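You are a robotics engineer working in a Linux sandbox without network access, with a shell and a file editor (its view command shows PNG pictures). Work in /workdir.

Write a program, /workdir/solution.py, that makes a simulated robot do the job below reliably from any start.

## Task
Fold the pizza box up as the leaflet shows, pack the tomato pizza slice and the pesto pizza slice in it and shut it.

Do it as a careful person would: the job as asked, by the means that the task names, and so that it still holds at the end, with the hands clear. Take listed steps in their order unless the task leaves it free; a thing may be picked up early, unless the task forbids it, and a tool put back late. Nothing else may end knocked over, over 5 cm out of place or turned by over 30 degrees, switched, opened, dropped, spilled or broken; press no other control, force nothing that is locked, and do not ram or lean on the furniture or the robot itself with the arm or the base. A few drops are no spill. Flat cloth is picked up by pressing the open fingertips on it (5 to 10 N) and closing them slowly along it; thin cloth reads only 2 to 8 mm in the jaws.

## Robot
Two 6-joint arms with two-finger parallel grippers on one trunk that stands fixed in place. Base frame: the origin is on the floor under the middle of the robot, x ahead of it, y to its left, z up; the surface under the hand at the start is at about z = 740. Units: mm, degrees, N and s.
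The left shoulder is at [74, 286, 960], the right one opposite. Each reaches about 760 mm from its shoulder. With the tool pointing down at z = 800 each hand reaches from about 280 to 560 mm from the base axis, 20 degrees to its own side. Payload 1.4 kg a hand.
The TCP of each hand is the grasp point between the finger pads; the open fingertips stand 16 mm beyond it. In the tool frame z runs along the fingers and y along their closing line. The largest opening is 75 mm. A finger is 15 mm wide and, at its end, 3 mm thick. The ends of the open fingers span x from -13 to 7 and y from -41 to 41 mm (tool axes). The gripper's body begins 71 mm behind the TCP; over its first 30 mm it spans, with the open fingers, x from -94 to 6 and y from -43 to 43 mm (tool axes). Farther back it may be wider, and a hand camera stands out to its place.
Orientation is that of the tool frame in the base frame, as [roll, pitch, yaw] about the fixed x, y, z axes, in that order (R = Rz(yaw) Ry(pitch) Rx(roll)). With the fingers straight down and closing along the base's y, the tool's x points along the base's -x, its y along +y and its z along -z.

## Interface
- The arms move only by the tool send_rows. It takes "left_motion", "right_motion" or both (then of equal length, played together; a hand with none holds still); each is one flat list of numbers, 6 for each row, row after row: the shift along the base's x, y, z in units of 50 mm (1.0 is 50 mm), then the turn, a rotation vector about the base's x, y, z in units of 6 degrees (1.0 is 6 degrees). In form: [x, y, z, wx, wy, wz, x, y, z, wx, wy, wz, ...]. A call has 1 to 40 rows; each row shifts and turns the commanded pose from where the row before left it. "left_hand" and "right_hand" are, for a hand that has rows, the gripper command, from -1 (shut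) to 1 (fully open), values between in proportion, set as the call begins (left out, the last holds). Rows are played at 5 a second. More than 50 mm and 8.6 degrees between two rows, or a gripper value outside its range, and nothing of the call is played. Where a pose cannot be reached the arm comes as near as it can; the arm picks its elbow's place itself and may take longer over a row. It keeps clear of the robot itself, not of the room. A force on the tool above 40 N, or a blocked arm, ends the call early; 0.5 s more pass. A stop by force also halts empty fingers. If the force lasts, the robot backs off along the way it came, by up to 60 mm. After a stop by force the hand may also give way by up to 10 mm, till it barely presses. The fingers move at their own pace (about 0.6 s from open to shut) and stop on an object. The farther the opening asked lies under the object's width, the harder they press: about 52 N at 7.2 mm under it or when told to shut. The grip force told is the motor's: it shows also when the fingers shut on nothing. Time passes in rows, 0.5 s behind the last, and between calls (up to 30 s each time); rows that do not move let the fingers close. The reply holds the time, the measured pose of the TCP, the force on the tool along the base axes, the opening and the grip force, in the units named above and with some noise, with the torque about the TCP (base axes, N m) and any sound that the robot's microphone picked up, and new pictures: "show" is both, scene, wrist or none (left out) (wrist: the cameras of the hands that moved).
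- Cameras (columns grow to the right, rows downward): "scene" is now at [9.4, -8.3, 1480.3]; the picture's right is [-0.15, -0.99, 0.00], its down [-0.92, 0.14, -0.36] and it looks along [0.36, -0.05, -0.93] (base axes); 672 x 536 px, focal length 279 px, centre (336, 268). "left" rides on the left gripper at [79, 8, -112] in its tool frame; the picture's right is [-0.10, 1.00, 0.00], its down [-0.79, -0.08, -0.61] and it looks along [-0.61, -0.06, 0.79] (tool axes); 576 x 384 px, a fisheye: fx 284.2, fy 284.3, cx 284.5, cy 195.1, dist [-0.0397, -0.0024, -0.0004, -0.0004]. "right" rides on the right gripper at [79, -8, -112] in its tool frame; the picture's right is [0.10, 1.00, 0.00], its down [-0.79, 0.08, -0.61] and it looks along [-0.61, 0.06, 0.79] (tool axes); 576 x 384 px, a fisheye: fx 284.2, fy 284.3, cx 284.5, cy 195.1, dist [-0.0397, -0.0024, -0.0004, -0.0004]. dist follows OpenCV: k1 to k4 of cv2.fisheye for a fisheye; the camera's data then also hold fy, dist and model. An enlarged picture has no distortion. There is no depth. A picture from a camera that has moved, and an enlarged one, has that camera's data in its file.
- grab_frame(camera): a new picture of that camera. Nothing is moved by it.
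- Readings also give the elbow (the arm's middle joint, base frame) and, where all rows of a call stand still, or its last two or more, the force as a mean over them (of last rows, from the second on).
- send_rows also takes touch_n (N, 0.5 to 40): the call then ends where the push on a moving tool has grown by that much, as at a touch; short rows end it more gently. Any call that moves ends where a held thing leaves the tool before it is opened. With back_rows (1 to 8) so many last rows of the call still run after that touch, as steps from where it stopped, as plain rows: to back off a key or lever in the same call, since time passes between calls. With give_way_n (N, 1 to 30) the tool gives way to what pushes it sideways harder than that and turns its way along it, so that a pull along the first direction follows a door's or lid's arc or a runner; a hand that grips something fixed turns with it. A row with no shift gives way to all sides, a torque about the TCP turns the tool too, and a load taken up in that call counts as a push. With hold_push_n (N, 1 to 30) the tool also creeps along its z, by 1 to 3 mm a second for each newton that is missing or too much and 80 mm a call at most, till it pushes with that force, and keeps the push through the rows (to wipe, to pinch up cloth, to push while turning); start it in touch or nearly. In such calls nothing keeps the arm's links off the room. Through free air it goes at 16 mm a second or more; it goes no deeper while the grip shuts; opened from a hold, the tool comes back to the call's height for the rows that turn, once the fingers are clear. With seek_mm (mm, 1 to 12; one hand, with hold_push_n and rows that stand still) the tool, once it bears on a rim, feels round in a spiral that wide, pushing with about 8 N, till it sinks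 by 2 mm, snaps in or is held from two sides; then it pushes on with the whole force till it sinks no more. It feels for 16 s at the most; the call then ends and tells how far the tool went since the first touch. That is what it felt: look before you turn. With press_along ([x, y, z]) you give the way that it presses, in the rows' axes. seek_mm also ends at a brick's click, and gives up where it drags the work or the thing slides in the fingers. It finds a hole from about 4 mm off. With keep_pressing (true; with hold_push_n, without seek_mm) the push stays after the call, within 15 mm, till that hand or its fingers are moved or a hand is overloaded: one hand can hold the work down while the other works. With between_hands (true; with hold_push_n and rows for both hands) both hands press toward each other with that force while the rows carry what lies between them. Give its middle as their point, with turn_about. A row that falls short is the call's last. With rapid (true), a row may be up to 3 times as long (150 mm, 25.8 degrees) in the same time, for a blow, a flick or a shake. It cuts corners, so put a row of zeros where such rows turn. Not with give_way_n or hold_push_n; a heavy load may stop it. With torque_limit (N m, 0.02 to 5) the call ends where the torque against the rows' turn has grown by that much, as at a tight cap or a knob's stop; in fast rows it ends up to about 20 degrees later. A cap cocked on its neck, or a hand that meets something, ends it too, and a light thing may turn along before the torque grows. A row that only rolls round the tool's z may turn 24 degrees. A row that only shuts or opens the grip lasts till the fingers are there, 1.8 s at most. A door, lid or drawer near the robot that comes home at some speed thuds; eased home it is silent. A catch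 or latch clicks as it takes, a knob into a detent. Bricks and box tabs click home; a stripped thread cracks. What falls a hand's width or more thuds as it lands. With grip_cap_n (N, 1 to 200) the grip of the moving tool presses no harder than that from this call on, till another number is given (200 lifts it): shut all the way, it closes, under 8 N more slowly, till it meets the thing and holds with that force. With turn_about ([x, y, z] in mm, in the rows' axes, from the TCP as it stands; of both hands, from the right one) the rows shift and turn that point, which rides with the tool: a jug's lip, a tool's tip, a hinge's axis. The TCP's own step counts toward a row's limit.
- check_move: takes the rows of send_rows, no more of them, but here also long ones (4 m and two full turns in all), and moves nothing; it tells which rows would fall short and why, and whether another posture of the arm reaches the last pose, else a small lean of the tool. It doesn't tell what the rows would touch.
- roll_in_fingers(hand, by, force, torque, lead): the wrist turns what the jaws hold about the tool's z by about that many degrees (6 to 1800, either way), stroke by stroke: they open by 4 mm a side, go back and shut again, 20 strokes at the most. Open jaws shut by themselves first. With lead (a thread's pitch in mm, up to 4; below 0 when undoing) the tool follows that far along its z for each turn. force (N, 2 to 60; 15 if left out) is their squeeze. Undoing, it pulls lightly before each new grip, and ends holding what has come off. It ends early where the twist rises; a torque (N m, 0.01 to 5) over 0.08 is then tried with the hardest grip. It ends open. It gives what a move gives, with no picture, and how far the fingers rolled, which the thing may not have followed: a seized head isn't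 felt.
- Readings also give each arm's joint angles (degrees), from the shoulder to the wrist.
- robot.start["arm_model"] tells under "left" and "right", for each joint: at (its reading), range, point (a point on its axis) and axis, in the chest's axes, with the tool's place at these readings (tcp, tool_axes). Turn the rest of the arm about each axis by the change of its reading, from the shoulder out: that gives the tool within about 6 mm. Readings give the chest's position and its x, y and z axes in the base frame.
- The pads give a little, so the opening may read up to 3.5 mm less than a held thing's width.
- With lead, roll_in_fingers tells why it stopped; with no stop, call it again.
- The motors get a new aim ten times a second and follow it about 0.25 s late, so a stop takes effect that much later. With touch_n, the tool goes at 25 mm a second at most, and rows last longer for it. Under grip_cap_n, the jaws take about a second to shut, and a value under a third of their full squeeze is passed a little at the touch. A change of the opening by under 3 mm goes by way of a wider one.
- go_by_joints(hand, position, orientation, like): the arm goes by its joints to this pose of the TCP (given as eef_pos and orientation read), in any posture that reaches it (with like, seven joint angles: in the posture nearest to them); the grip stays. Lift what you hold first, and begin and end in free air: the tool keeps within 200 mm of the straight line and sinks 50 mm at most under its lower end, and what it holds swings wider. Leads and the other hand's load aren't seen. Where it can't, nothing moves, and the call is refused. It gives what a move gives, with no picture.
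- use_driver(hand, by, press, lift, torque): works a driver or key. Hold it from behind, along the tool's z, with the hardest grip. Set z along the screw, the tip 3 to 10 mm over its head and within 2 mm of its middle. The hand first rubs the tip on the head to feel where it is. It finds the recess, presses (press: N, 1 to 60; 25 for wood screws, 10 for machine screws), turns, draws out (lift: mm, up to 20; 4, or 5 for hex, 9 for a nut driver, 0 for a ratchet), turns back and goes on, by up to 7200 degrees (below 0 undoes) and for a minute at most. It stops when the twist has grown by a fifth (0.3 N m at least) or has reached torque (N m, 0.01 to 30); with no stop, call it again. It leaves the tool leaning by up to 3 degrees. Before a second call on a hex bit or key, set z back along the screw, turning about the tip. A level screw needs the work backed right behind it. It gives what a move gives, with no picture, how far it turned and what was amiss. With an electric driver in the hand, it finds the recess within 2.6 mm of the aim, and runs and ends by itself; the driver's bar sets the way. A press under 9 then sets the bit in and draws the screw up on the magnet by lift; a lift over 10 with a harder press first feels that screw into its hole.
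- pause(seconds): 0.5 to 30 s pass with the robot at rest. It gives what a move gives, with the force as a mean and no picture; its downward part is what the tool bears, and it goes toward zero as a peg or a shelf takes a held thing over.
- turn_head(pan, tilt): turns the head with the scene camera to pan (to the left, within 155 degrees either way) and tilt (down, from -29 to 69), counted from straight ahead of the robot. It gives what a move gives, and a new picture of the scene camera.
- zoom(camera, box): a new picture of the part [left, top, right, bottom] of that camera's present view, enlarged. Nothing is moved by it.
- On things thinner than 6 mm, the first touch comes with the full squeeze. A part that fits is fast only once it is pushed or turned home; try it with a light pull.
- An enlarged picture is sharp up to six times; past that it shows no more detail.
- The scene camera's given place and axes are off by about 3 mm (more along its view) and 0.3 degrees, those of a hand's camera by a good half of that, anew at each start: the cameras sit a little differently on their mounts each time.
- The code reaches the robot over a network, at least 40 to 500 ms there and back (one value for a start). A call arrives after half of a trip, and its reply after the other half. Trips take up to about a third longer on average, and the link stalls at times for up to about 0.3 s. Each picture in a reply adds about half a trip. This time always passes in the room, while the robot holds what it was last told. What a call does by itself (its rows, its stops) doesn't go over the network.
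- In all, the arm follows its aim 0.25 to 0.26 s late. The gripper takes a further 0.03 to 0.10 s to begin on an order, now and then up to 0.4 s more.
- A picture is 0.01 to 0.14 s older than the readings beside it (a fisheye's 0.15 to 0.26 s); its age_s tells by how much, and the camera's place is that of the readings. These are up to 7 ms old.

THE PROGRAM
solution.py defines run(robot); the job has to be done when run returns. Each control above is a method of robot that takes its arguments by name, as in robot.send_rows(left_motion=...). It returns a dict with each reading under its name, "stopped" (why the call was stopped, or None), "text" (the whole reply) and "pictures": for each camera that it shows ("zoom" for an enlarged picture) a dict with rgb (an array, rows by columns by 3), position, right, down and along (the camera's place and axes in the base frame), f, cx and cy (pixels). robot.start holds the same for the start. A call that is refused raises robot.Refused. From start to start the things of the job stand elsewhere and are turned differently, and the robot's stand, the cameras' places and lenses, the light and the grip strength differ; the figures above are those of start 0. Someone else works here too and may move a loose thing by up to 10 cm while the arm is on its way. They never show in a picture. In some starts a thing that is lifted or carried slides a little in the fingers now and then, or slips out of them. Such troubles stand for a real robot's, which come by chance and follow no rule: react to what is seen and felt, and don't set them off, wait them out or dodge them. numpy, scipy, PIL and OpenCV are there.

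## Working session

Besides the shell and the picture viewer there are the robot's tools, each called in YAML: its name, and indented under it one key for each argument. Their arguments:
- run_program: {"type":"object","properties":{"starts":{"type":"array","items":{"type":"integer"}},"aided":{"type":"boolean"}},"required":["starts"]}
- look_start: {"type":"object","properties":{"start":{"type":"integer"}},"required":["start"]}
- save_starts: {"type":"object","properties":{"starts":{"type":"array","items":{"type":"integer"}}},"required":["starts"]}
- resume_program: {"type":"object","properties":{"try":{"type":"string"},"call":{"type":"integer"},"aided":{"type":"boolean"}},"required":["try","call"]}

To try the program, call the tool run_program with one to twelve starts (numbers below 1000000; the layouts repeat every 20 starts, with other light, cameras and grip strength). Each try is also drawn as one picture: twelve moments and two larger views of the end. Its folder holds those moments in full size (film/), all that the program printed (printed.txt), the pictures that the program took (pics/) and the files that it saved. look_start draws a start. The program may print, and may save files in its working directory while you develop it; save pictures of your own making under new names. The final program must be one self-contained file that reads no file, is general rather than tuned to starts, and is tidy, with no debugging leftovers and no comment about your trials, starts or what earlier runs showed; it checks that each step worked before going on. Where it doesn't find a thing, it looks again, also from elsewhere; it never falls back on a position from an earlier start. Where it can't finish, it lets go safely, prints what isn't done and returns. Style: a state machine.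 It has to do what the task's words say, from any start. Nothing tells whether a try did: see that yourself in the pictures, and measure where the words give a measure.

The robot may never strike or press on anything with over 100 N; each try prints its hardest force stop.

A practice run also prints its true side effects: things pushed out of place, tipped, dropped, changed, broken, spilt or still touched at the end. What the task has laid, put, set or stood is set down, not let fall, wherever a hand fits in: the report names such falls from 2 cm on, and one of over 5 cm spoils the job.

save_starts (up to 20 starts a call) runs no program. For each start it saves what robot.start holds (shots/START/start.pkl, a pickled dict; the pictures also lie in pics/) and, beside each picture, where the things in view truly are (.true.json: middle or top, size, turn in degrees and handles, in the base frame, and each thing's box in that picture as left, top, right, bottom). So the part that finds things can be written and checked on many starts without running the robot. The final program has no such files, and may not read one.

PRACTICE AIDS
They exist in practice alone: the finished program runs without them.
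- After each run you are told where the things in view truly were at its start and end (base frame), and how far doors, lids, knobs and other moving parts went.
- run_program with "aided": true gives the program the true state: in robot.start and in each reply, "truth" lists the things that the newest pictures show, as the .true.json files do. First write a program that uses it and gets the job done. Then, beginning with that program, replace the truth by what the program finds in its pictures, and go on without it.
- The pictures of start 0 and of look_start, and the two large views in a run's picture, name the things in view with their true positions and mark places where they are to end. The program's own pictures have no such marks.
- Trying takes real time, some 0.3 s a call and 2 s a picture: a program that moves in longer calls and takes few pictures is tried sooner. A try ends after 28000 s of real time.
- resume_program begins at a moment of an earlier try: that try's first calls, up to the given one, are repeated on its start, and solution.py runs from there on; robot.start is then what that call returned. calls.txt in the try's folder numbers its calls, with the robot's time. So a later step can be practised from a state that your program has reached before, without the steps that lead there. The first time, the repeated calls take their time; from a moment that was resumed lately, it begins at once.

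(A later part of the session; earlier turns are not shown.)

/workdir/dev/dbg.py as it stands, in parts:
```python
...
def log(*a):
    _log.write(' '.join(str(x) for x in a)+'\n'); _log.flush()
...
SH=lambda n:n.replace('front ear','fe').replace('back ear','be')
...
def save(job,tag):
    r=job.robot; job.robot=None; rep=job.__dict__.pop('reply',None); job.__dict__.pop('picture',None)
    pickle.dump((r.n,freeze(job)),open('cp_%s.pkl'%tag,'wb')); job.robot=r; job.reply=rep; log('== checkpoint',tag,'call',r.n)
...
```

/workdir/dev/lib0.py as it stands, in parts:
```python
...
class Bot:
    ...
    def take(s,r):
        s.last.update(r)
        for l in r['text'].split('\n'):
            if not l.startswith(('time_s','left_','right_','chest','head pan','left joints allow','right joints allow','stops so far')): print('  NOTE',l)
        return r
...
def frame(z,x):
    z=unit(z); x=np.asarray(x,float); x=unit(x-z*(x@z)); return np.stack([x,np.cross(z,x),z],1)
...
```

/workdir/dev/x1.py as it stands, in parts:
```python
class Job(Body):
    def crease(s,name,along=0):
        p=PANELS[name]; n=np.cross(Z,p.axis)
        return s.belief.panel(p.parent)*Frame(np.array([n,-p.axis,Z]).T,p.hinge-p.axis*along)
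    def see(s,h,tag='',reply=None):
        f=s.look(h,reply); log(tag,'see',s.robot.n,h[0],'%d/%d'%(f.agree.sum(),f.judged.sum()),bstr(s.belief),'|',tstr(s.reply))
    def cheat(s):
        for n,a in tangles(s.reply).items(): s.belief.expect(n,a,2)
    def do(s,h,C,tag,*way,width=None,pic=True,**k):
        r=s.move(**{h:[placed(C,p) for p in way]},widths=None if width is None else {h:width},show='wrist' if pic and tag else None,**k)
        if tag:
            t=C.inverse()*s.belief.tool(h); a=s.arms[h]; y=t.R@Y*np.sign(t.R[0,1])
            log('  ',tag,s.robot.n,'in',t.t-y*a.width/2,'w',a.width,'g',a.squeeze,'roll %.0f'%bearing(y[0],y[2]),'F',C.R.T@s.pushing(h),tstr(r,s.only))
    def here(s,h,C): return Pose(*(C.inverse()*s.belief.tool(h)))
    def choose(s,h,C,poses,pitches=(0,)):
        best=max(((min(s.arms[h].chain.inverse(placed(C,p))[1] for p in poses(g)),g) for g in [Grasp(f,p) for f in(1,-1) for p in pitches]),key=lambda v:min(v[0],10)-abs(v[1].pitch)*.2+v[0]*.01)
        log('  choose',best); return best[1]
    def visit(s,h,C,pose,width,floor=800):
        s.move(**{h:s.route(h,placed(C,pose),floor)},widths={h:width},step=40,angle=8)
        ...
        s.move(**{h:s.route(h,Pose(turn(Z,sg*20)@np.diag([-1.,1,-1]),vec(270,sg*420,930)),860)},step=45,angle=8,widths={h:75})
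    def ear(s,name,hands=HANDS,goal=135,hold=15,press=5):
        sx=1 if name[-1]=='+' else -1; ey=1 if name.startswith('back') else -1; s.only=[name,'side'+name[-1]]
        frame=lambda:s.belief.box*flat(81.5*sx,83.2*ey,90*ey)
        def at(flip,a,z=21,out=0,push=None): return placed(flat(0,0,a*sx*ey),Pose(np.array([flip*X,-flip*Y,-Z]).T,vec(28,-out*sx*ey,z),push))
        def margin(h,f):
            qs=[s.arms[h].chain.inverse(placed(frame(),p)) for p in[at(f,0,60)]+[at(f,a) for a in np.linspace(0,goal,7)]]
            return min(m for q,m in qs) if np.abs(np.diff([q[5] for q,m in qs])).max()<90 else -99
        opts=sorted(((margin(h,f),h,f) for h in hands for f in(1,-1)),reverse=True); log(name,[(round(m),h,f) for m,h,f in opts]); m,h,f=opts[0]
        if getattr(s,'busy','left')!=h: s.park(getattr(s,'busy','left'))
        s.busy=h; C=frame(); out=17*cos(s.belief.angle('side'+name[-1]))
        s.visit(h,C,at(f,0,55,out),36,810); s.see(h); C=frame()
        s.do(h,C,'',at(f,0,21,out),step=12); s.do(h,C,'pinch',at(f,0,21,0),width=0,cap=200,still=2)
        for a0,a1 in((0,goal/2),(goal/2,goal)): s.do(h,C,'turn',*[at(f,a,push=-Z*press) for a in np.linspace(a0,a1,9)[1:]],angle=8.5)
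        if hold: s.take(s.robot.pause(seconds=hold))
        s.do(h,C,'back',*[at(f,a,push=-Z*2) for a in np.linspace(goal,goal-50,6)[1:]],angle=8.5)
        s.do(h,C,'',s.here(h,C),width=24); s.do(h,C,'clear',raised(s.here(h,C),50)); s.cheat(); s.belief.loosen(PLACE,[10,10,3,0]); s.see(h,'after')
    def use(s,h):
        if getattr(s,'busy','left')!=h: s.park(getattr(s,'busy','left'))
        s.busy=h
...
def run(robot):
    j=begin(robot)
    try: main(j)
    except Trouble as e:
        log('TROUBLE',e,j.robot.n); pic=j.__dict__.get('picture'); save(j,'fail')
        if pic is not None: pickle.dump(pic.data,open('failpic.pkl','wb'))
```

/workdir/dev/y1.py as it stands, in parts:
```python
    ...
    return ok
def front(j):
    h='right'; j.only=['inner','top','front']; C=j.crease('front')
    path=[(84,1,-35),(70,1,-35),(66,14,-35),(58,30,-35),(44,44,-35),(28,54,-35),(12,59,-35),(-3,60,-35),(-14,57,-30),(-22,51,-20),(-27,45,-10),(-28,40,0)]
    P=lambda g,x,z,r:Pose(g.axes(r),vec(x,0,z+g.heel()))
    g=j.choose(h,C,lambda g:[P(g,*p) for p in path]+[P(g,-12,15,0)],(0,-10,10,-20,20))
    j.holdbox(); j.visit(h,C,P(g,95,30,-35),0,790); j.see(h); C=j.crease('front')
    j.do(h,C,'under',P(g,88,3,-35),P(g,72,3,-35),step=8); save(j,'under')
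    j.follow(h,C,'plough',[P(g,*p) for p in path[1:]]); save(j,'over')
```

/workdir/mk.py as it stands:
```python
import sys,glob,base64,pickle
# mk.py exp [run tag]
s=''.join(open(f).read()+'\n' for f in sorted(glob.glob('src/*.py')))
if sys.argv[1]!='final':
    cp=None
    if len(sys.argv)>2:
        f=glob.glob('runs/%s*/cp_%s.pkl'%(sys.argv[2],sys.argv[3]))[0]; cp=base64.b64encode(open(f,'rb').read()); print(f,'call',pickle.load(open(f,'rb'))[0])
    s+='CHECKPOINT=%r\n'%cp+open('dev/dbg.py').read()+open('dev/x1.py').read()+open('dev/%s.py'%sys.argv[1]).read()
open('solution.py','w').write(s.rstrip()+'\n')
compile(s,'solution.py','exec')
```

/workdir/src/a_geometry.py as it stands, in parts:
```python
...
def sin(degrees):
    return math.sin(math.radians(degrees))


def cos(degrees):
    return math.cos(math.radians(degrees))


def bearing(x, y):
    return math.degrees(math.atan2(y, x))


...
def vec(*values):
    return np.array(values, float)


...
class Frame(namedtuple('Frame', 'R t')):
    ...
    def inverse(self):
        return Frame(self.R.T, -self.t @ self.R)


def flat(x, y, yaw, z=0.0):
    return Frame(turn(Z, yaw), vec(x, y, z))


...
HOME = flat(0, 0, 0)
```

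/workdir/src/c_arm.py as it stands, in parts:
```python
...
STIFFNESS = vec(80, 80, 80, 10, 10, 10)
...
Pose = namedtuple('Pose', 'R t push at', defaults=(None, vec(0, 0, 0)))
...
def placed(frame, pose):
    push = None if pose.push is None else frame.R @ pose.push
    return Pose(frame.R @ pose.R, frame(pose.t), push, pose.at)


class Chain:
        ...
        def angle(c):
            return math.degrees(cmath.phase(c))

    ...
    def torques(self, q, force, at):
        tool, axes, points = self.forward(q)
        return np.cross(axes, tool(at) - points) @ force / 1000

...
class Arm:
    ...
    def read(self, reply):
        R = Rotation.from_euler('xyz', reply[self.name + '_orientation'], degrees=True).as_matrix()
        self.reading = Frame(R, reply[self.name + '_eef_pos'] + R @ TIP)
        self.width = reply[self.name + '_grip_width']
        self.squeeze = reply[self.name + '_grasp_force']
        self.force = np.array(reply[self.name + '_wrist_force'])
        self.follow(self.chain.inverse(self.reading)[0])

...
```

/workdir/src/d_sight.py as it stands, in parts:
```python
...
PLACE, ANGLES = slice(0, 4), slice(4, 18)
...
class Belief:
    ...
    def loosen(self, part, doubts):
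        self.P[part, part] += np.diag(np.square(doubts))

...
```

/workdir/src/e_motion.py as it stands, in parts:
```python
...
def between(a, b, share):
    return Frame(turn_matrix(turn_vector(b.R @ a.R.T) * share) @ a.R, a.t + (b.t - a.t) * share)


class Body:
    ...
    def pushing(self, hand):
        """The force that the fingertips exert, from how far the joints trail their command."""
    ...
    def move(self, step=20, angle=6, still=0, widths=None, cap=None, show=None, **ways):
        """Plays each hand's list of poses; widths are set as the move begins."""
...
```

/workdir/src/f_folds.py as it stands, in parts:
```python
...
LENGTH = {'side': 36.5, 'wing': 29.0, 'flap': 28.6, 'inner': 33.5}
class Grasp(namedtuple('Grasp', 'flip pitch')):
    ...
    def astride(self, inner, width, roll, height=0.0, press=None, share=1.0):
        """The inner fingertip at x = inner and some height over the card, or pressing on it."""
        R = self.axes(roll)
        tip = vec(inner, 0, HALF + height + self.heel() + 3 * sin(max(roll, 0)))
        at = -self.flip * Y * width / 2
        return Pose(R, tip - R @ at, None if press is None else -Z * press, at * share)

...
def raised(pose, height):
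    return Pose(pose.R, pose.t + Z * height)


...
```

View /workdir/start0/pics/000_scene.png

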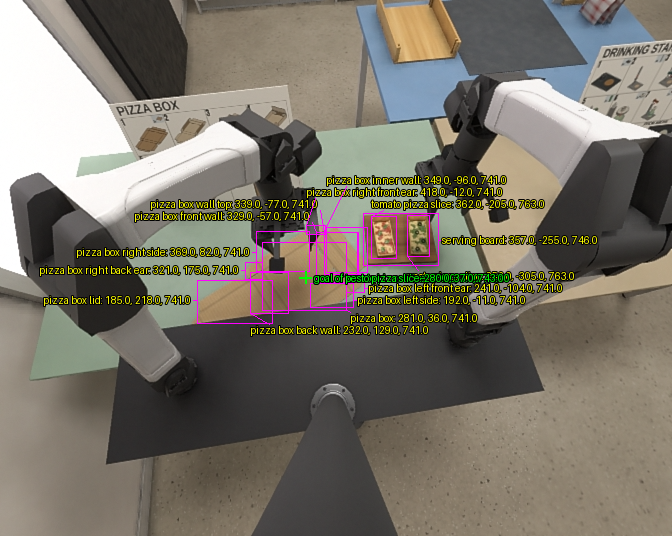

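```bash
cd /workdir; cat > dev/z1.py <<'E'
def corner(L,th): return vec(L*cos(th)+1.5*sin(th),L*sin(th)-1.5*cos(th))
def span(L,th,inner,roll):
    I=vec(inner,1.5); u,v=vec(cos(roll),sin(roll)),vec(-sin(roll),cos(roll))
    pts=np.array([corner(r,th)-I for r in np.linspace(0,L,60)]); ok=pts@v>=-1.6*(th<40)-3*(th<8)
    return (pts[ok]@u).max() if ok.any() else pts[-1]@u
def lag(s,h,C,p):
    ch=s.arms[h].chain; p=placed(C,p); q=ch.inverse(p)[0]; return np.degrees(ch.torques(q,p.push,p.at)/STIFFNESS)
def stroke(s,h,name,goal=153,N=22,P=5,S=14,hold=0,along=0,pitches=(0,-10,10),R=28,first=15):
    s.only=[name] if name!='inner' else ['inner','top']; L=LENGTH[name.strip('+-')]; a=s.arms[h]
    def plan(th):
        E=corner(L,th); d=min(12,E[1]+1.5)
        for inner in np.arange(-60,0,.5):
            V=E-(inner,1.5); r0=bearing(*V)-math.degrees(math.asin(d/np.linalg.norm(V)))
            if math.sqrt(V@V-d*d)<70: return inner,r0,d
    C=s.crease(name,along); th0=s.belief.angle(name); inner,r0,d=plan(th0)
    g=s.choose(h,C,lambda g:[g.astride(inner,75,r0,45),g.astride(inner,75,r0),g.astride(inner,40,R)],pitches)
    def at(w,r,n,share,p): return g.astride(inner,w,r,0,n,share)._replace(push=vec(-p,0,-n))
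    s.visit(h,C,g.astride(inner,75,r0,30),75,790); s.see(h); C=s.crease(name,along); inner,r0,d=plan(s.belief.angle(name))
    s.do(h,C,'',g.astride(inner,75,r0,8)); s.see(h); C=s.crease(name,along); th0=s.belief.angle(name); inner,r0,d=plan(th0)
    low=d<12; r0-=low*.5; log('  stroke',name,'th0 %.0f inner %.0f r0 %.1f'%(th0,inner,r0),'lag',lag(s,h,C,at(70,first,N,1.3,P)))
    s.do(h,C,'',g.astride(inner,75,r0,-1),step=3); s.do(h,C,'',at(75,r0,N*.7,.6 if low else 1,0),step=4)
    s.do(h,C,'',at(71,r0,N,.75 if low else 1,P*.7),width=55,cap=5,still=3,step=4)
    if th0<4:
        s.do(h,C,'squeeze',at(a.width,r0,N,.85,P),width=45,cap=S,pic=False,still=1)
        s.do(h,C,'lift',at(a.width-2,first,N,1.4,P),angle=6,step=12); r=first
    else:
        th,r=th0,r0; way=[]
        while r<R and th<goal:
            th+=2; V=corner(L,th)-(inner,1.5); r=max(r,bearing(*V)-math.degrees(math.asin(d/np.linalg.norm(V)))); way.append((th,min(r,R)))
            if th>90: break
        w=span(L,th,inner,r); r=min(r,R)
        s.do(h,C,'A %d %.0f %.0f'%(th,r,w),*[at(span(L,t,inner,q),q,N,1.3,P) for t,q in way[2::3]+way[-1:]],width=min(w-3,51),cap=S+2,angle=6,step=12)
        if th0>20:
            ths=np.arange(th,goal+.1,1); rs=np.minimum(R,np.maximum(r*(ths<100),[bearing(*(corner(.78*L,t)-(inner,1.5))) for t in ths])); ws=np.array([span(L,t,inner,q) for t,q in zip(ths,rs)])
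            n=max(1,int((min(w-3,51)-ws[-1])/6))
            for w in np.linspace(min(w-3,51),ws[-1],n+1)[1:]:
                t=np.interp(-w,-ws,ths); r=np.interp(t,ths,rs); s.do(h,C,'B %d %.0f %.0f'%(t,r,w),at(w,r,N,1 if t<120 else .7,P),width=w-1.5,cap=30,pic=w<ws[-1]+7)
            if hold: s.take(s.robot.pause(seconds=hold))
    w=a.width; s.do(h,C,'',at(min(75,w+20),r,N*.7,1,0),width=min(75,w+20),step=8,cap=200); s.do(h,C,'',at(75,r,6,1,0),width=75,step=6)
    p=s.here(h,C); s.do(h,C,'',raised(p,4),raised(p,14),g.astride(inner,75,r0,35),step=12); s.belief.loosen(PLACE,[5,5,2,0]); r=s.move(show='wrist',**{h:[]}); s.cheat(); s.see(h,'REST',r)
def main(j):
    stroke(j,'left','side-',hold=20,N=18,P=4); stroke(j,'left','side+',hold=20,N=16,P=3,R=25); save(j,'sides')
    for n in('wing-','flap','wing+'):
        stroke(j,'left',n,N=25,P=6,S=15)
E
python3 mk.py z1 030 c; ls runs/030*
```

```text
runs/030_start6/cp_c.pkl call 86
calls.txt
cp_a.pkl
cp_b.pkl
cp_c.pkl
film.png
log.txt
printed.txt
solution.py
```

resume_program:
  try: "030"
  call: 86
  aided: true

```text
refused: try: one of 035_start6, 036_start6, 037_start6, 038_start6, 039_start2, 039_start17, 039_start6, 039_start13, 040_start17, 041_start6, 042_start6, 043_start6
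```

```bash
cd /workdir; sh L
```

```text
=== runs/043_start6
crush side- 45.39640505992719 1
 see 88 l 183/198 B(384,107,-0.8) side+=74 side-=71 | T(380,110,0,0,0) side+=72 side-=71
 see 90 l 177/194 B(384,107,-0.7) side+=74 side-=72 | T(380,110,0,0,0) side+=72 side-=71
   touch 91 in [13.5 13.3 33.3] w 29.9 g 0.0 roll 5 F [ 0.1  0.1 -1. ] T(380,110,0,0,0) side-=70
   crush 90 92 in [-4.1 14.2 24.6] w 30.1 g 0.0 roll 61 F [-2.1 -0.5 -3.5] T(410,107,1,-1,0) side-=47
    at [-4.  -0.8 24.8] want [ 0.   0.  36.5]
   crush 110 93 in [-17.4  14.4  21.1] w 30.1 g 0.5 roll 69 F [-1.2 -0.6 -1.8] T(427,110,6,1,4) side-=43
    at [-17.3  -0.6  21.3] want [-12.5   0.   34.8]
   crush 130 94 in [-25.8  13.3  14.9] w 30.1 g 0.4 roll 66 F [-1.  -0.5 -1.8] T(436,117,20,4,14) side-=38
    at [-25.7  -1.8  15.2] want [-23.5   0.   28.9]
   crush 148 95 in [-23.9  12.4   6.2] w 29.9 g 0.2 roll 82 F [-0.7 -0.8  0.1] T(431,117,37,4,26) side-=35
    at [-23.9  -2.6   6.4] want [-31.    0.   20.6]
   clear 98 in [  0.2 -15.6  70.1] w 29.9 g 0.0 roll -60 F [-0.2  0.2  1.8] T(432,115,1,3,0) side-=52
after see 99 l 164/169 B(435,113,2.0) side+=72 side-=52 wing-=2 | T(432,115,1,3,0) side+=72 side-=52
== checkpoint one call 99
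crush side+ -11.225103519824975 -1
TROUBLE a pose of the left hand is out of reach 99
== checkpoint fail call 99
```

resume_program:
  try: "043_start6"
  call: 86
  aided: true

```text
start 6: the program ran to its end; ended at 545 s after 71 calls; force stops 0; side effects: none; picture: runs/044_start6/film.png
truly, at the start (base frame, mm): pizza box middle [356.0, 120.0, 741.0], turned 1.0 degrees; tomato pizza slice middle [458.0, -245.0, 763.0], turned -113.0 degrees; pizza box inside top [356.0, 122.0, 743.0], turned 1.0 degrees; pesto pizza slice middle [547.0, -290.0, 763.0], turned -120.0 degrees; pizza box lid flap middle [352.0, 421.0, 741.0], turned to 0.0 degrees (shut 90.0, open 0.0); pizza box lid middle [353.0, 326.0, 741.0], turned to 0.0 degrees (shut 90.0, open 0.0); pizza box right lid wing middle [444.0, 330.0, 741.0], turned to 0.0 degrees (shut 90.0, open 0.0); pizza box left lid wing middle [262.0, 327.0, 741.0], turned to 0.0 degrees (shut 90.0, open 0.0); slim beaker middle [400.0, -790.0, 796.0], turned -90.0 degrees; pizza box back wall middle [354.0, 226.0, 741.0], turned to -0.0 degrees (shut 90.0, open 0.0); pizza box right back ear middle [454.0, 226.0, 741.0], turned to 0.0 degrees (shut 90.0, open 0.0); beaker ring middle [256.0, -839.0, 748.0], turned -82.0 degrees; pizza box left back ear middle [255.0, 223.0, 741.0], turned to 0.0 degrees (shut 90.0, open 0.0); spacer tube middle [430.0, -900.0, 790.0], turned -90.0 degrees; leaflet middle [656.0, 231.0, 873.0], turned -80.0 degrees; serving board middle [502.0, -267.0, 746.0], turned -116.0 degrees
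truly, at the end (base frame, mm): pizza box middle [373.0, 111.0, 742.0], turned 0.0 degrees; tomato pizza slice middle [458.0, -245.0, 763.0], turned -113.0 degrees; pizza box inside top [373.0, 112.0, 743.0], turned 0.0 degrees; pesto pizza slice middle [547.0, -290.0, 763.0], turned -120.0 degrees; pizza box right lid wing middle [465.0, 318.0, 743.0], turned to 5.1 degrees (shut 90.0, open 0.0); pizza box lid middle [374.0, 316.0, 741.0], turned to 0.0 degrees (shut 90.0, open 0.0); pizza box right back ear middle [457.0, 215.0, 760.0], turned to 0.2 degrees (shut 90.0, open 0.0); pizza box lid flap middle [374.0, 411.0, 744.0], turned to 8.4 degrees (shut 90.0, open 0.0); pizza box back wall middle [374.0, 216.0, 742.0], turned to -0.0 degrees (shut 90.0, open 0.0); pizza box left lid wing middle [283.0, 319.0, 744.0], turned to 9.7 degrees (shut 90.0, open 0.0); pizza box left back ear middle [290.0, 215.0, 760.0], turned to 0.5 degrees (shut 90.0, open 0.0); pizza box right side middle [457.0, 110.0, 760.0], turned to 82.5 degrees (shut 90.0, open 0.0); leaflet middle [656.0, 231.0, 873.0], turned -80.0 degrees; pizza box left side middle [290.0, 111.0, 760.0], turned to 82.9 degrees (shut 90.0, open 0.0); slim beaker middle [400.0, -790.0, 796.0], turned -90.0 degrees; pizza box right front ear middle [457.0, 4.0, 760.0], turned to 0.2 degrees (shut 90.0, open 0.0)
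truly, parts that move: pizza box lid flap turns from 90 (shut) to 0 (open) degrees: 0 at the start, 0 to 8.4 on the way, 8.4 at the end; pizza box lid turns from 90 (shut) to 0 (open) degrees: 0 at the start, -0.2 to 0.1 on the way, 0 at the end; pizza box right lid wing turns from 90 (shut) to 0 (open) degrees: 0 at the start, 0 to 5.1 on the way, 5.1 at the end; pizza box left lid wing turns from 90 (shut) to 0 (open) degrees: 0 at the start, 0 to 9.7 on the way, 9.7 at the end; pizza box back wall turns from 90 (shut) to 0 (open) degrees: -0 at the start, -0.2 to 0.2 on the way, -0 at the end; pizza box right back ear turns from 90 (shut) to 0 (open) degrees: 0 at the start, -9.1 to 0.2 on the way, 0.2 at the end; pizza box left back ear turns from 90 (shut) to 0 (open) degrees: 0 at the start, -11.1 to 0.6 on the way, 0.5 at the end; pizza box left side turns from 90 (shut) to 0 (open) degrees: 71.1 at the start, 71 to 139.5 on the way, 82.9 at the end
```

```bash
cd /workdir; sh L
```

```text
=== runs/044_start6
  choose (np.float64(17.38318382873183), Grasp(flip=-1, pitch=0))
 see 88 l 114/124 B(381,108,-0.3) side+=74 side-=73 | T(380,110,0,0,0) side+=72 side-=71
 see 90 l 108/117 B(381,108,-0.4) side+=74 side-=74 | T(380,110,0,0,0) side+=72 side-=71
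  stroke side- th0 74 inner -51 r0 18.2 lag [-0.5  3.8  1.1 -9.4 -0.6 -2.1]
   A 90 23 62 94 in [-48.    0.4  -2.8] w 51.3 g 0.2 roll 22 F [ -1.9   0.5 -13.9] T(380,109,0,0,0) side-=101
   B 122 28 44 95 in [-47.6   1.1  -3.5] w 42.0 g 0.1 roll 28 F [ -4.1   0.5 -13.9] T(380,109,0,0,0) side-=116
   B 138 28 36 96 in [-47.8   1.9  -2.2] w 36.9 g 0.0 roll 28 F [ -4.1   0.5 -14.8] T(380,109,0,0,0) side-=126
   B 152 26 29 97 in [-45.5   1.6  -1.8] w 28.9 g 1.8 roll 27 F [ -4.3   0.1 -15.7] T(382,110,0,0,0) side-=137
REST see 102 l 116/127 B(385,108,-0.5) side+=73 side-=85 | T(383,110,0,0,0) side+=72 side-=83
  choose (52.04012846682883, Grasp(flip=1, pitch=0))
 see 104 l 128/140 B(384,108,-0.4) side+=73 side-=85 | T(383,110,0,0,0) side+=72 side-=83
 see 106 l 111/121 B(385,108,-0.5) side+=73 side-=84 | T(383,110,0,0,0) side+=72 side-=83
  stroke side+ th0 73 inner -50 r0 17.9 lag [ 0.4  4.7  3.   3.1 -5.   1.8]
   A 90 23 61 110 in [-53.   -0.3  -2.9] w 51.5 g 0.0 roll 21 F [ -2.1  -0.1 -10.6] T(384,110,0,0,0) side+=99
   B 122 25 44 111 in [-49.2   2.9  -1.7] w 41.4 g 0.0 roll 24 F [ -4.2  -0.2 -10.8] T(384,110,0,0,0) side+=114
   B 139 25 37 112 in [-48.    3.   -1.6] w 34.9 g 0.0 roll 24 F [ -4.5  -0.4 -11.1] T(383,110,0,0,0) side+=127
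   B 152 25 29 113 in [-47.1   3.2  -1.7] w 28.4 g 3.7 roll 24 F [ -4.9  -0.5 -10.9] T(382,110,0,0,0) side+=138
REST see 118 l 125/133 B(377,106,-0.2) side+=84 side-=83 | T(375,108,0,0,0) side+=83 side-=83
== checkpoint sides call 118
  choose (np.float64(26.818793648389743), Grasp(flip=-1, pitch=0))
 see 120 l 132/134 B(377,107,-0.5) side+=85 side-=82 | T(375,108,0,0,0) side+=83 side-=83
 see 122 l 172/174 B(376,107,-0.5) side+=84 side-=82 | T(375,108,0,0,0) side+=83 side-=83
  stroke wing- th0 0 inner -40 r0 -3.0 lag [  0.1   3.9   0.6 -12.6  -5.1  -3.1]
   squeeze 126 in [-36.2  -0.1  -0.6] w 67.5 g 15.4 roll -2 F [ -3.    1.  -20.6] T(373,108,1,0,0) 
   lift 127 in [-37.7   1.4  -2.1] w 54.8 g 0.1 roll 15 F [ -2.4   1.  -20.1] T(373,108,1,0,0) wing-=10
REST see 131 l 132/134 B(374,107,-0.9) side+=83 side-=83 wing-=10 | T(373,108,1,0,0) side+=82 side-=83 wing-=10
  choose (np.float64(44.08459779804389), Grasp(flip=1, pitch=0))
 see 133 l 181/191 B(374,106,-0.5) side+=84 side-=83 wing-=10 | T(373,108,1,0,0) side+=82 side-=83 wing-=10
 see 135 l 161/169 B(374,105,-0.0) side+=83 side-=83 wing-=11 | T(373,108,1,0,0) side+=82 side-=83 wing-=10
  stroke flap th0 0 inner -41 r0 -3.0 lag [ 1.4  5.4  2.8 -5.  -7.5  3.1]
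   squeeze 139 in [-37.7   1.7  -1.4] w 66.6 g 14.4 roll -2 F [ -3.   -0.  -24.4] T(373,111,1,0,0) 
   lift 140 in [-35.3   2.7  -1.6] w 45.9 g 0.0 roll 13 F [ -1.6  -0.5 -19.4] T(373,111,1,0,0) flap=8
REST see 144 l 182/195 B(375,106,-0.2) flap=8 side+=83 side-=83 wing-=10 | T(373,110,1,0,0) flap=8 side+=82 side-=83 wing-=10
  choose (np.float64(35.85216382633712), Grasp(flip=-1, pitch=0))
 see 146 l 120/124 B(373,106,-0.4) flap=8 side+=83 side-=83 wing-=10 | T(373,110,1,0,0) flap=8 side+=82 side-=83 wing-=10
 see 148 l 119/119 B(373,106,-0.4) flap=8 side+=83 side-=83 wing-=8 | T(373,110,1,0,0) flap=8 side+=82 side-=83 wing-=10
  stroke wing+ th0 -0 inner -40 r0 -3.0 lag [-0.   6.6  5.2 10.8  6.8 -3.1]
   squeeze 152 in [-39.9  -0.4  -3.1] w 62.6 g 14.7 roll -3 F [ -3.9   0.1 -22.9] T(375,110,1,0,0) wing+=2
   lift 153 in [-42.5  -1.   -3.2] w 45.6 g 0.0 roll 13 F [ -3.3  -0.2 -22.3] T(375,110,1,0,0) wing+=5
REST see 157 l 124/125 B(371,108,-0.5) flap=8 side+=82 side-=83 wing+=5 wing-=9 | T(373,111,1,0,0) flap=8 side+=82 side-=83 wing+=5 wing-=10
```

```bash
cd /workdir; python3 - <<'E'
s=open('dev/z1.py').read()
s=s[:s.index('def main')]
s=s.replace("I=vec(inner,1.5); u,v","I=vec(inner,1.5+3*sin(max(roll,0))); u,v").replace("ok=pts@v>=-1.6*(th<40)-3*(th<8)","ok=pts@v>=-3*(th<40)-3*(th<8)")
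s=s.replace("s.only=[name] if name!='inner' else ['inner','top']","s.only=[name] if name!='top' else ['inner','top','front']")
s="LENGTH['top']=40.3\n"+s
y=open('dev/y1.py').read(); s+=y[y.index('def front'):]
open('dev/zlib.py','w').write(s)
x=open('dev/x1.py').read()
x=x.replace("def at(flip,a,z=21,out=0,push=None): return placed(flat(0,0,a*sx*ey),Pose(np.array([flip*X,-flip*Y,-Z]).T,vec(28,","def at(flip,a,z=24,out=0,push=None): return placed(flat(0,0,a*sx*ey),Pose(np.array([flip*X,-flip*Y,-Z]).T,vec(31,").replace("at(f,0,21,out)","at(f,0,24,out)").replace("at(f,0,21,0)","at(f,0,24,0)").replace("goal=135","goal=150")
x=x.replace("    try: main(j)\n","    try: main(j); save(j,'end')\n")
open('dev/x1.py','w').write(x)
m=open('mk.py').read().replace("+open('dev/%s.py'%sys.argv[1]).read()","+open('dev/zlib.py').read()+open('dev/%s.py'%sys.argv[1]).read()")
open('mk.py','w').write(m)
E
cat > dev/z2.py <<'E'
def main(j):
    stroke(j,'left','side-',goal=158,hold=20,N=18,P=5); stroke(j,'left','side+',goal=158,hold=20,N=18,P=4,R=25); save(j,'sides')
    for n in('back ear-','back ear+','front ear-','front ear+'):
        j.ear(n); save(j,SH(n))
E
python3 mk.py z2 044 sides
```

```text
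runs/044_start6/cp_sides.pkl call 118
```

resume_program:
  try: "044_start6"
  call: 118
  aided: true

```text
start 6: the program ran to its end; ended at 533 s after 25 calls; force stops 1, the hardest at 40 N; side effects: pizza right side is still touched; picture: runs/045_start6/film.png
truly, at the start (base frame, mm): pizza box middle [356.0, 120.0, 741.0], turned 1.0 degrees; tomato pizza slice middle [458.0, -245.0, 763.0], turned -113.0 degrees; pizza box inside top [356.0, 122.0, 743.0], turned 1.0 degrees; pesto pizza slice middle [547.0, -290.0, 763.0], turned -120.0 degrees; pizza box lid flap middle [352.0, 421.0, 741.0], turned to 0.0 degrees (shut 90.0, open 0.0); pizza box lid middle [353.0, 326.0, 741.0], turned to 0.0 degrees (shut 90.0, open 0.0); pizza box right lid wing middle [444.0, 330.0, 741.0], turned to 0.0 degrees (shut 90.0, open 0.0); pizza box left lid wing middle [262.0, 327.0, 741.0], turned to 0.0 degrees (shut 90.0, open 0.0); slim beaker middle [400.0, -790.0, 796.0], turned -90.0 degrees; pizza box back wall middle [354.0, 226.0, 741.0], turned to -0.0 degrees (shut 90.0, open 0.0); pizza box right back ear middle [454.0, 226.0, 741.0], turned to 0.0 degrees (shut 90.0, open 0.0); beaker ring middle [256.0, -839.0, 748.0], turned -82.0 degrees; pizza box left back ear middle [255.0, 223.0, 741.0], turned to 0.0 degrees (shut 90.0, open 0.0); spacer tube middle [430.0, -900.0, 790.0], turned -90.0 degrees; leaflet middle [656.0, 231.0, 873.0], turned -80.0 degrees; serving board middle [502.0, -267.0, 746.0], turned -116.0 degrees
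truly, at the end (base frame, mm): pizza box middle [372.0, 108.0, 741.0], turned -1.0 degrees; tomato pizza slice middle [458.0, -245.0, 763.0], turned -113.0 degrees; pizza box inside top [372.0, 110.0, 743.0], turned -1.0 degrees; pesto pizza slice middle [547.0, -290.0, 763.0], turned -120.0 degrees; pizza box right side middle [452.0, 107.0, 760.0], turned to 92.8 degrees (shut 90.0, open 0.0); pizza box right back ear middle [454.0, 211.0, 760.0], turned to 0.2 degrees (shut 90.0, open 0.0); pizza box right front ear middle [451.0, 1.0, 760.0], turned to 0.2 degrees (shut 90.0, open 0.0); pizza box back wall middle [373.0, 213.0, 741.0], turned to -0.0 degrees (shut 90.0, open 0.0); pizza box front wall middle [370.0, 3.0, 742.0], turned to 0.3 degrees (shut 90.0, open 0.0); pizza box left side middle [291.0, 109.0, 760.0], turned to 93.0 degrees (shut 90.0, open 0.0); pizza box wall top middle [370.0, -19.0, 742.0], turned to -0.0 degrees (shut 90.0, open 0.0); pizza box inner wall middle [370.0, -41.0, 742.0], turned to -0.0 degrees (shut 90.0, open 0.0); pizza box left back ear middle [281.0, 210.0, 760.0], turned to -33.6 degrees (shut 90.0, open 0.0); pizza box left front ear middle [277.0, 7.0, 760.0], turned to -33.7 degrees (shut 90.0, open 0.0); pizza box right lid wing middle [466.0, 314.0, 742.0], turned to 0.1 degrees (shut 90.0, open 0.0); pizza box lid middle [375.0, 313.0, 741.0], turned to 0.0 degrees (shut 90.0, open 0.0)
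truly, parts that move: pizza box lid flap turns from 90 (shut) to 0 (open) degrees: 0 at the start, 0 to 0 on the way, 0 at the end; pizza box lid turns from 90 (shut) to 0 (open) degrees: 0 at the start, -0.2 to 0 on the way, 0 at the end; pizza box right lid wing turns from 90 (shut) to 0 (open) degrees: 0 at the start, 0 to 0.1 on the way, 0.1 at the end; pizza box left lid wing turns from 90 (shut) to 0 (open) degrees: 0 at the start, 0 to 0 on the way, 0 at the end; pizza box back wall turns from 90 (shut) to 0 (open) degrees: -0 at the start, -0 to 0.2 on the way, -0 at the end; pizza box right back ear turns from 90 (shut) to 0 (open) degrees: 0 at the start, -9.1 to 0.2 on the way, 0.2 at the end; pizza box left back ear turns from 90 (shut) to 0 (open) degrees: 0 at the start, -66.2 to 0.6 on the way, -33.6 at the end; pizza box left side turns from 90 (shut) to 0 (open) degrees: 71.1 at the start, 71 to 156.6 on the way, 93 at the end
```

```bash
cd /workdir; sh L | cut -c1-170
```

```text
=== runs/045_start6
  choose (np.float64(16.75270802390918), Grasp(flip=-1, pitch=0))
 see 120 l 114/122 B(377,106,-0.9) side+=83 side-=85 | T(375,108,0,0,0) side+=83 side-=83
 see 122 l 98/113 B(377,107,-0.9) side+=85 side-=85 | T(375,108,0,0,0) side+=83 side-=83
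  stroke side- th0 85 inner -57 r0 19.6 lag [ -0.7   3.7   0.8 -10.6   0.1  -2.4]
   A 90 21 66 126 in [-55.4  -2.1  -2.6] w 51.0 g 0.1 roll 20 F [ -2.4   0.7 -14. ] T(373,108,0,0,0) side-=112
   B 129 28 44 127 in [-56.2  -0.3  -2.8] w 42.5 g 0.0 roll 27 F [ -4.9   0.9 -13.4] T(374,108,0,0,0) side-=129
   B 142 26 38 128 in [-55.5   1.   -2.7] w 36.3 g 2.2 roll 26 F [ -4.5   0.4 -16.4] T(375,108,0,0,0) side-=139
   B 157 19 31 129 in [-55.8  -2.2   1.6] w 30.3 g 4.6 roll 20 F [ -4.6  -0.3 -18.6] T(376,108,0,0,0) side-=144
REST see 134 l 129/140 B(382,108,-0.7) be-=-34 fe-=-33 side+=84 side-=94 | T(379,108,0,0,0) be-=-34 fe-=-34 side+=82 side-=93
  choose (56.153508778935745, Grasp(flip=1, pitch=0))
 see 136 l 135/158 B(381,106,0.2) be-=-37 fe-=-33 side+=83 side-=94 | T(379,108,0,0,0) be-=-34 fe-=-34 side+=82 side-=93
 see 138 l 112/135 B(382,108,-0.3) be-=-38 fe-=-33 side+=83 side-=94 | T(379,108,0,0,0) be-=-34 fe-=-34 side+=82 side-=93
  stroke side+ th0 83 inner -56 r0 19.5 lag [ 0.5  5.2  3.4  4.2 -6.   2.1]
   A 91 21 65 142 in [-61.1   3.4  -3.8] w 51.1 g 0.0 roll 19 F [ -2.6  -0.2 -12.7] T(381,108,0,0,0) side+=107
  NOTE 143 stopped in row 2 (left hand): the force on the tool passed its limit at 40 N (the readings are from after the stop); the commanded pose is now the measured one
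TROUBLE the arm stopped: stopped in row 2 (left hand): the force on the tool passed its limit at 40 N (the readings are from after the stop); the commanded pose is now th
== checkpoint fail call 143
```

```bash
cd /workdir; python3 - <<'E'
s=open('dev/zlib.py').read()
s=s.replace("width=w-1.5,cap=30,pic=w<ws[-1]+7)","width=w-1.5,cap=30,pic=w<ws[-1]+1,step=3,angle=2)").replace("cap=S+2,angle=6,step=12)","cap=S+2,angle=4,step=6)")
open('dev/zlib.py','w').write(s)
x=open('dev/x1.py').read()
x=x.replace("'F',C.R.T@s.pushing(h),","'F',C.R.T@s.pushing(h),'|%.0f|'%np.linalg.norm(a.force),")
x=x.replace("at(f,0,60)]+[at(f,a) for a in np.linspace(0,goal,7)]","at(f,e0,60)]+[at(f,a) for a in np.linspace(e0,goal,7)]").replace("        def margin(h,f):","        e0=s.belief.angle(name)\n        def margin(h,f):")
x=x.replace("at(f,0,55,out),36,810); s.see(h); C=frame()","at(f,e0,55,out),36,810); s.see(h); C=frame(); e0=s.belief.angle(name)").replace("at(f,0,24,out)","at(f,e0,24,out)").replace("at(f,0,24,0)","at(f,e0,24,0)").replace("((0,goal/2),(goal/2,goal))","((e0,goal/2),(goal/2,goal))")
open('dev/x1.py','w').write(x)
E
sed -i 's/goal=158/goal=148/g' dev/z2.py; python3 mk.py z2 044 sides
```

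```text
runs/044_start6/cp_sides.pkl call 118
```

resume_program:
  try: "044_start6"
  call: 118
  aided: true

```text
start 6: the simulator could not run this start; take another
```

```bash
cd /workdir; sh L | cut -c1-190 | grep -v '^ see'
```

```text
=== runs/046_start6
  choose (np.float64(16.75270802390918), Grasp(flip=-1, pitch=0))
  stroke side- th0 85 inner -57 r0 19.7 lag [ -0.7   3.7   0.8 -10.6   0.1  -2.4]
   A 91 21 66 126 in [-56.4  -2.   -2.9] w 50.7 g 0.1 roll 19 F [ -2.5   0.8 -13.1] |13| T(374,108,0,0,0) side-=111
   B 131 28 43 127 in [-56.4  -4.2  -4.6] w 41.1 g 0.1 roll 27 F [ -4.9   0.8 -14.3] |17| T(374,108,0,0,0) side-=130
   B 147 24 36 128 in [-56.9  -2.4  -2.9] w 34.9 g 5.1 roll 25 F [ -4.9  -0.1 -16.3] |14| T(374,108,0,0,0) side-=141
REST see 133 l 123/133 B(382,108,-0.4) be-=-8 fe-=-8 side+=83 side-=88 | T(380,108,0,0,0) be-=-8 fe-=-8 side+=82 side-=86
  choose (55.74042168079503, Grasp(flip=1, pitch=0))
  stroke side+ th0 84 inner -56 r0 19.4 lag [ 0.5  5.2  3.4  4.2 -6.   2.1]
   A 91 21 65 141 in [-63.4   2.3  -4.2] w 51.2 g 0.0 roll 18 F [ -2.5   0.  -11.7] |16| T(381,108,0,0,0) side+=112
   B 133 25 43 142 in [-64.7   3.2  -4.8] w 41.3 g 0.0 roll 23 F [ -4.6  -0.4 -12.7] |17| T(381,108,0,0,0) side+=132
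   B 147 24 35 143 in [-62.7   3.4  -5. ] w 34.6 g 3.6 roll 23 F [ -5.8  -0.5 -12.5] |15| T(378,108,0,0,0) side+=139
REST see 148 l 129/137 B(377,106,0.1) be-=-8 fe-=-8 side+=85 side-=87 | T(374,108,0,0,0) be-=-8 fe-=-8 side+=83 side-=86
== checkpoint sides call 148
back ear- [(10, 'left', -1), (-45, 'right', -1), (-99, 'right', 1), (-99, 'left', 1)]
   pinch 153 in [32.4  6.  22.6] w 1.9 g 55.0 roll -0 F [0.  0.2 0.6] |1| T(374,108,1,0,0) be-=-8 side-=90
   turn 154 in [ 11.4 -30.5  20.9] w 1.6 g 54.7 roll -0 F [ 0.4  0.1 -2.7] |3| T(372,107,1,-1,1) be-=73 side-=90
   turn 155 in [-25.4 -16.4  21.4] w 1.6 g 55.3 roll -1 F [ 0.2 -0.3 -3.3] |6| T(372,107,1,-1,1) be-=148 side-=91
   back 157 in [ -5.2 -29.3  21.3] w 1.6 g 55.0 roll -0 F [-0.3  0.1 -0. ] |2| T(370,108,0,-2,0) be-=99 side-=90
   clear 159 in [-14.5 -23.   68.5] w 23.7 g 0.1 roll -0 F [-0.1 -0.2  2.6] |2| T(370,108,0,-2,0) be-=89 side-=86
after see 160 l 215/240 B(369,107,-1.8) be-=89 fe-=-7 side+=84 side-=86 | T(370,108,0,-2,0) be-=89 fe-=-8 side+=83 side-=86
== checkpoint be- call 160
back ear+ [(37, 'left', 1), (-57, 'right', 1), (-99, 'right', -1), (-99, 'left', -1)]
   pinch 164 in [35.3  0.3 21.2] w 2.6 g 55.4 roll 54 F [-0.8  0.1  2.3] |2| T(367,106,1,-2,0) side+=90
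   turn 165 in [ 6.7 34.7 20.2] w 2.6 g 55.4 roll -0 F [-0.2 -0.2 -2.5] |4| T(367,106,1,-2,0) be+=74 side+=90
   turn 166 in [-28.7  19.1  19.6] w 2.6 g 55.1 roll 1 F [ 0.4 -0.1 -3.7] |4| T(369,104,0,-1,0) be+=147 side+=90
   back 168 in [-2.9 33.4 19.9] w 2.6 g 55.2 roll 0 F [ 0.  -0.1 -0.3] |3| T(374,107,1,1,0) be+=97 side+=90
   clear 170 in [-9.5 33.6 66.2] w 24.1 g 0.1 roll 0 F [ 0.1 -0.   3. ] |2| T(374,107,0,1,0) be+=88 side+=84
after see 171 l 190/206 B(374,105,0.9) be+=88 be-=89 fe-=-8 side+=85 side-=86 | T(374,107,0,1,0) be+=88 be-=89 side+=84 side-=86
== checkpoint be+ call 171
front ear- [(19, 'left', -1), (-26, 'right', -1), (-99, 'right', 1), (-99, 'left', 1)]
   pinch 175 in [28.5 -6.2 23.1] w 2.2 g 55.0 roll 1 F [-0.  -0.3  1.4] |1| T(375,106,1,2,1) fe-=-8 side-=88
   turn 176 in [ 6.5 27.9 20.7] w 2.2 g 55.0 roll -0 F [-0.1  0.1 -3.2] |5| T(374,107,1,2,1) fe-=74 side-=89
   turn 177 in [-25.7  13.5  21.2] w 2.2 g 54.6 roll 1 F [-1.2 -0.  -3.9] |5| T(374,107,1,2,0) fe-=149 side-=90
   back 179 in [-10.5  30.7  21.8] w 2.2 g 55.4 roll 0 F [-0.7  0.3 -0.6] |2| T(375,108,1,1,0) fe-=100 side-=90
   clear 181 in [-25.5  24.8  65.9] w 24.1 g 0.0 roll 1 F [-0.6  0.3  3.6] |2| T(375,109,1,1,0) fe-=89 side-=85
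after see 182 l 222/225 B(375,104,1.4) be+=88 be-=89 fe-=89 side+=84 side-=85 | T(375,109,1,1,0) be+=88 be-=89 fe-=89 side+=84 side-=85
== checkpoint fe- call 182
front ear+ [(0, 'right', 1), (-6, 'left', 1), (-99, 'right', -1), (-99, 'left', -1)]
TROUBLE a pose of the right hand is out of reach 183
== checkpoint fail call 183
```

```bash
cd /workdir; cat >> dev/zlib.py <<'E'
def carry(s,h,x,y,yaw,sx=-1):
    s.use(h); s.only=None; at=lambda f,z:Pose(np.array([f*Y,f*X,-Z]).T,vec(81.5*sx,0,z)); D=flat(x,y,yaw,s.belief.x[3]); C=s.belief.box
    m,f=max((min(s.arms[h].chain.inverse(placed(F,at(f,24)))[1] for F in(C,D)),f) for f in(1,-1))
    s.visit(h,C,at(f,55),36,810); s.see(h); C=s.belief.box
    s.do(h,C,'',at(f,24),step=12); s.do(h,C,'',at(f,24),width=0,cap=200,still=2)
    s.do(h,HOME,'',*[placed(between(C,D,k),at(f,24)) for k in np.linspace(0,1,5)[1:]],step=10,angle=3)
    s.belief.x[:3]=x,y,yaw; s.belief.loosen(PLACE,[6,6,3,0]); s.do(h,D,'',at(f,24),width=30,still=1); s.do(h,D,'',at(f,75)); s.see(h,'carried')
E
cat > dev/z3.py <<'E'
def main(j):
    carry(j,'left',335,95,0); j.ear('front ear+'); save(j,'ears'); j.use('left')
    stroke(j,'left','top',N=22,P=5,S=13); stroke(j,'left','top',N=18,P=4,S=12); save(j,'stroked')
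    front(j)
E
python3 mk.py z3 046 fe-
```

```text
runs/046_start6/cp_fe-.pkl call 182
```

resume_program:
  try: "046_start6"
  call: 182
  aided: true

```text
refused: try: one of 037_start6, 038_start6, 039_start2, 039_start17, 039_start6, 039_start13, 040_start17, 041_start6, 042_start6, 043_start6, 044_start6, 045_start6
```

```bash
cd /workdir; sh L | cut -c1-190 | grep -v '^ see'
```

```text
=== runs/046_start6
  choose (np.float64(16.75270802390918), Grasp(flip=-1, pitch=0))
  stroke side- th0 85 inner -57 r0 19.7 lag [ -0.7   3.7   0.8 -10.6   0.1  -2.4]
   A 91 21 66 126 in [-56.4  -2.   -2.9] w 50.7 g 0.1 roll 19 F [ -2.5   0.8 -13.1] |13| T(374,108,0,0,0) side-=111
   B 131 28 43 127 in [-56.4  -4.2  -4.6] w 41.1 g 0.1 roll 27 F [ -4.9   0.8 -14.3] |17| T(374,108,0,0,0) side-=130
   B 147 24 36 128 in [-56.9  -2.4  -2.9] w 34.9 g 5.1 roll 25 F [ -4.9  -0.1 -16.3] |14| T(374,108,0,0,0) side-=141
REST see 133 l 123/133 B(382,108,-0.4) be-=-8 fe-=-8 side+=83 side-=88 | T(380,108,0,0,0) be-=-8 fe-=-8 side+=82 side-=86
  choose (55.74042168079503, Grasp(flip=1, pitch=0))
  stroke side+ th0 84 inner -56 r0 19.4 lag [ 0.5  5.2  3.4  4.2 -6.   2.1]
   A 91 21 65 141 in [-63.4   2.3  -4.2] w 51.2 g 0.0 roll 18 F [ -2.5   0.  -11.7] |16| T(381,108,0,0,0) side+=112
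   B 133 25 43 142 in [-64.7   3.2  -4.8] w 41.3 g 0.0 roll 23 F [ -4.6  -0.4 -12.7] |17| T(381,108,0,0,0) side+=132
   B 147 24 35 143 in [-62.7   3.4  -5. ] w 34.6 g 3.6 roll 23 F [ -5.8  -0.5 -12.5] |15| T(378,108,0,0,0) side+=139
REST see 148 l 129/137 B(377,106,0.1) be-=-8 fe-=-8 side+=85 side-=87 | T(374,108,0,0,0) be-=-8 fe-=-8 side+=83 side-=86
== checkpoint sides call 148
back ear- [(10, 'left', -1), (-45, 'right', -1), (-99, 'right', 1), (-99, 'left', 1)]
   pinch 153 in [32.4  6.  22.6] w 1.9 g 55.0 roll -0 F [0.  0.2 0.6] |1| T(374,108,1,0,0) be-=-8 side-=90
   turn 154 in [ 11.4 -30.5  20.9] w 1.6 g 54.7 roll -0 F [ 0.4  0.1 -2.7] |3| T(372,107,1,-1,1) be-=73 side-=90
   turn 155 in [-25.4 -16.4  21.4] w 1.6 g 55.3 roll -1 F [ 0.2 -0.3 -3.3] |6| T(372,107,1,-1,1) be-=148 side-=91
   back 157 in [ -5.2 -29.3  21.3] w 1.6 g 55.0 roll -0 F [-0.3  0.1 -0. ] |2| T(370,108,0,-2,0) be-=99 side-=90
   clear 159 in [-14.5 -23.   68.5] w 23.7 g 0.1 roll -0 F [-0.1 -0.2  2.6] |2| T(370,108,0,-2,0) be-=89 side-=86
after see 160 l 215/240 B(369,107,-1.8) be-=89 fe-=-7 side+=84 side-=86 | T(370,108,0,-2,0) be-=89 fe-=-8 side+=83 side-=86
== checkpoint be- call 160
back ear+ [(37, 'left', 1), (-57, 'right', 1), (-99, 'right', -1), (-99, 'left', -1)]
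   pinch 164 in [35.3  0.3 21.2] w 2.6 g 55.4 roll 54 F [-0.8  0.1  2.3] |2| T(367,106,1,-2,0) side+=90
   turn 165 in [ 6.7 34.7 20.2] w 2.6 g 55.4 roll -0 F [-0.2 -0.2 -2.5] |4| T(367,106,1,-2,0) be+=74 side+=90
   turn 166 in [-28.7  19.1  19.6] w 2.6 g 55.1 roll 1 F [ 0.4 -0.1 -3.7] |4| T(369,104,0,-1,0) be+=147 side+=90
   back 168 in [-2.9 33.4 19.9] w 2.6 g 55.2 roll 0 F [ 0.  -0.1 -0.3] |3| T(374,107,1,1,0) be+=97 side+=90
   clear 170 in [-9.5 33.6 66.2] w 24.1 g 0.1 roll 0 F [ 0.1 -0.   3. ] |2| T(374,107,0,1,0) be+=88 side+=84
after see 171 l 190/206 B(374,105,0.9) be+=88 be-=89 fe-=-8 side+=85 side-=86 | T(374,107,0,1,0) be+=88 be-=89 side+=84 side-=86
== checkpoint be+ call 171
front ear- [(19, 'left', -1), (-26, 'right', -1), (-99, 'right', 1), (-99, 'left', 1)]
   pinch 175 in [28.5 -6.2 23.1] w 2.2 g 55.0 roll 1 F [-0.  -0.3  1.4] |1| T(375,106,1,2,1) fe-=-8 side-=88
   turn 176 in [ 6.5 27.9 20.7] w 2.2 g 55.0 roll -0 F [-0.1  0.1 -3.2] |5| T(374,107,1,2,1) fe-=74 side-=89
   turn 177 in [-25.7  13.5  21.2] w 2.2 g 54.6 roll 1 F [-1.2 -0.  -3.9] |5| T(374,107,1,2,0) fe-=149 side-=90
   back 179 in [-10.5  30.7  21.8] w 2.2 g 55.4 roll 0 F [-0.7  0.3 -0.6] |2| T(375,108,1,1,0) fe-=100 side-=90
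   clear 181 in [-25.5  24.8  65.9] w 24.1 g 0.0 roll 1 F [-0.6  0.3  3.6] |2| T(375,109,1,1,0) fe-=89 side-=85
after see 182 l 222/225 B(375,104,1.4) be+=88 be-=89 fe-=89 side+=84 side-=85 | T(375,109,1,1,0) be+=88 be-=89 fe-=89 side+=84 side-=85
== checkpoint fe- call 182
front ear+ [(0, 'right', 1), (-6, 'left', 1), (-99, 'right', -1), (-99, 'left', -1)]
TROUBLE a pose of the right hand is out of reach 183
== checkpoint fail call 183
```

```bash
cd /workdir; ls runs/046*; tail -3 runs/046*/printed.txt runs/046*/calls.txt 2>&1 | cut -c1-300; cat > dev/z3.py <<'E'
def main(j):
    stroke(j,'left','side-',goal=149,hold=20,N=20,P=5); stroke(j,'left','side+',goal=152,hold=20,N=21,P=4,R=25); save(j,'sides')
    for n in('back ear-','back ear+','front ear-'): j.ear(n)
    carry(j,'left',335,95,0); j.ear('front ear+'); save(j,'ears'); j.use('left')
    stroke(j,'left','top',N=22,P=5,S=13); stroke(j,'left','top',N=18,P=4,S=12); save(j,'stroked')
    front(j)
E
python3 mk.py z3 044 sides
```

```text
cp_be+.pkl
cp_be-.pkl
cp_fail.pkl
cp_fe-.pkl
cp_sides.pkl
log.txt
pics
printed.txt
solution.py
tail: option used in invalid context -- 3
runs/044_start6/cp_sides.pkl call 118
```

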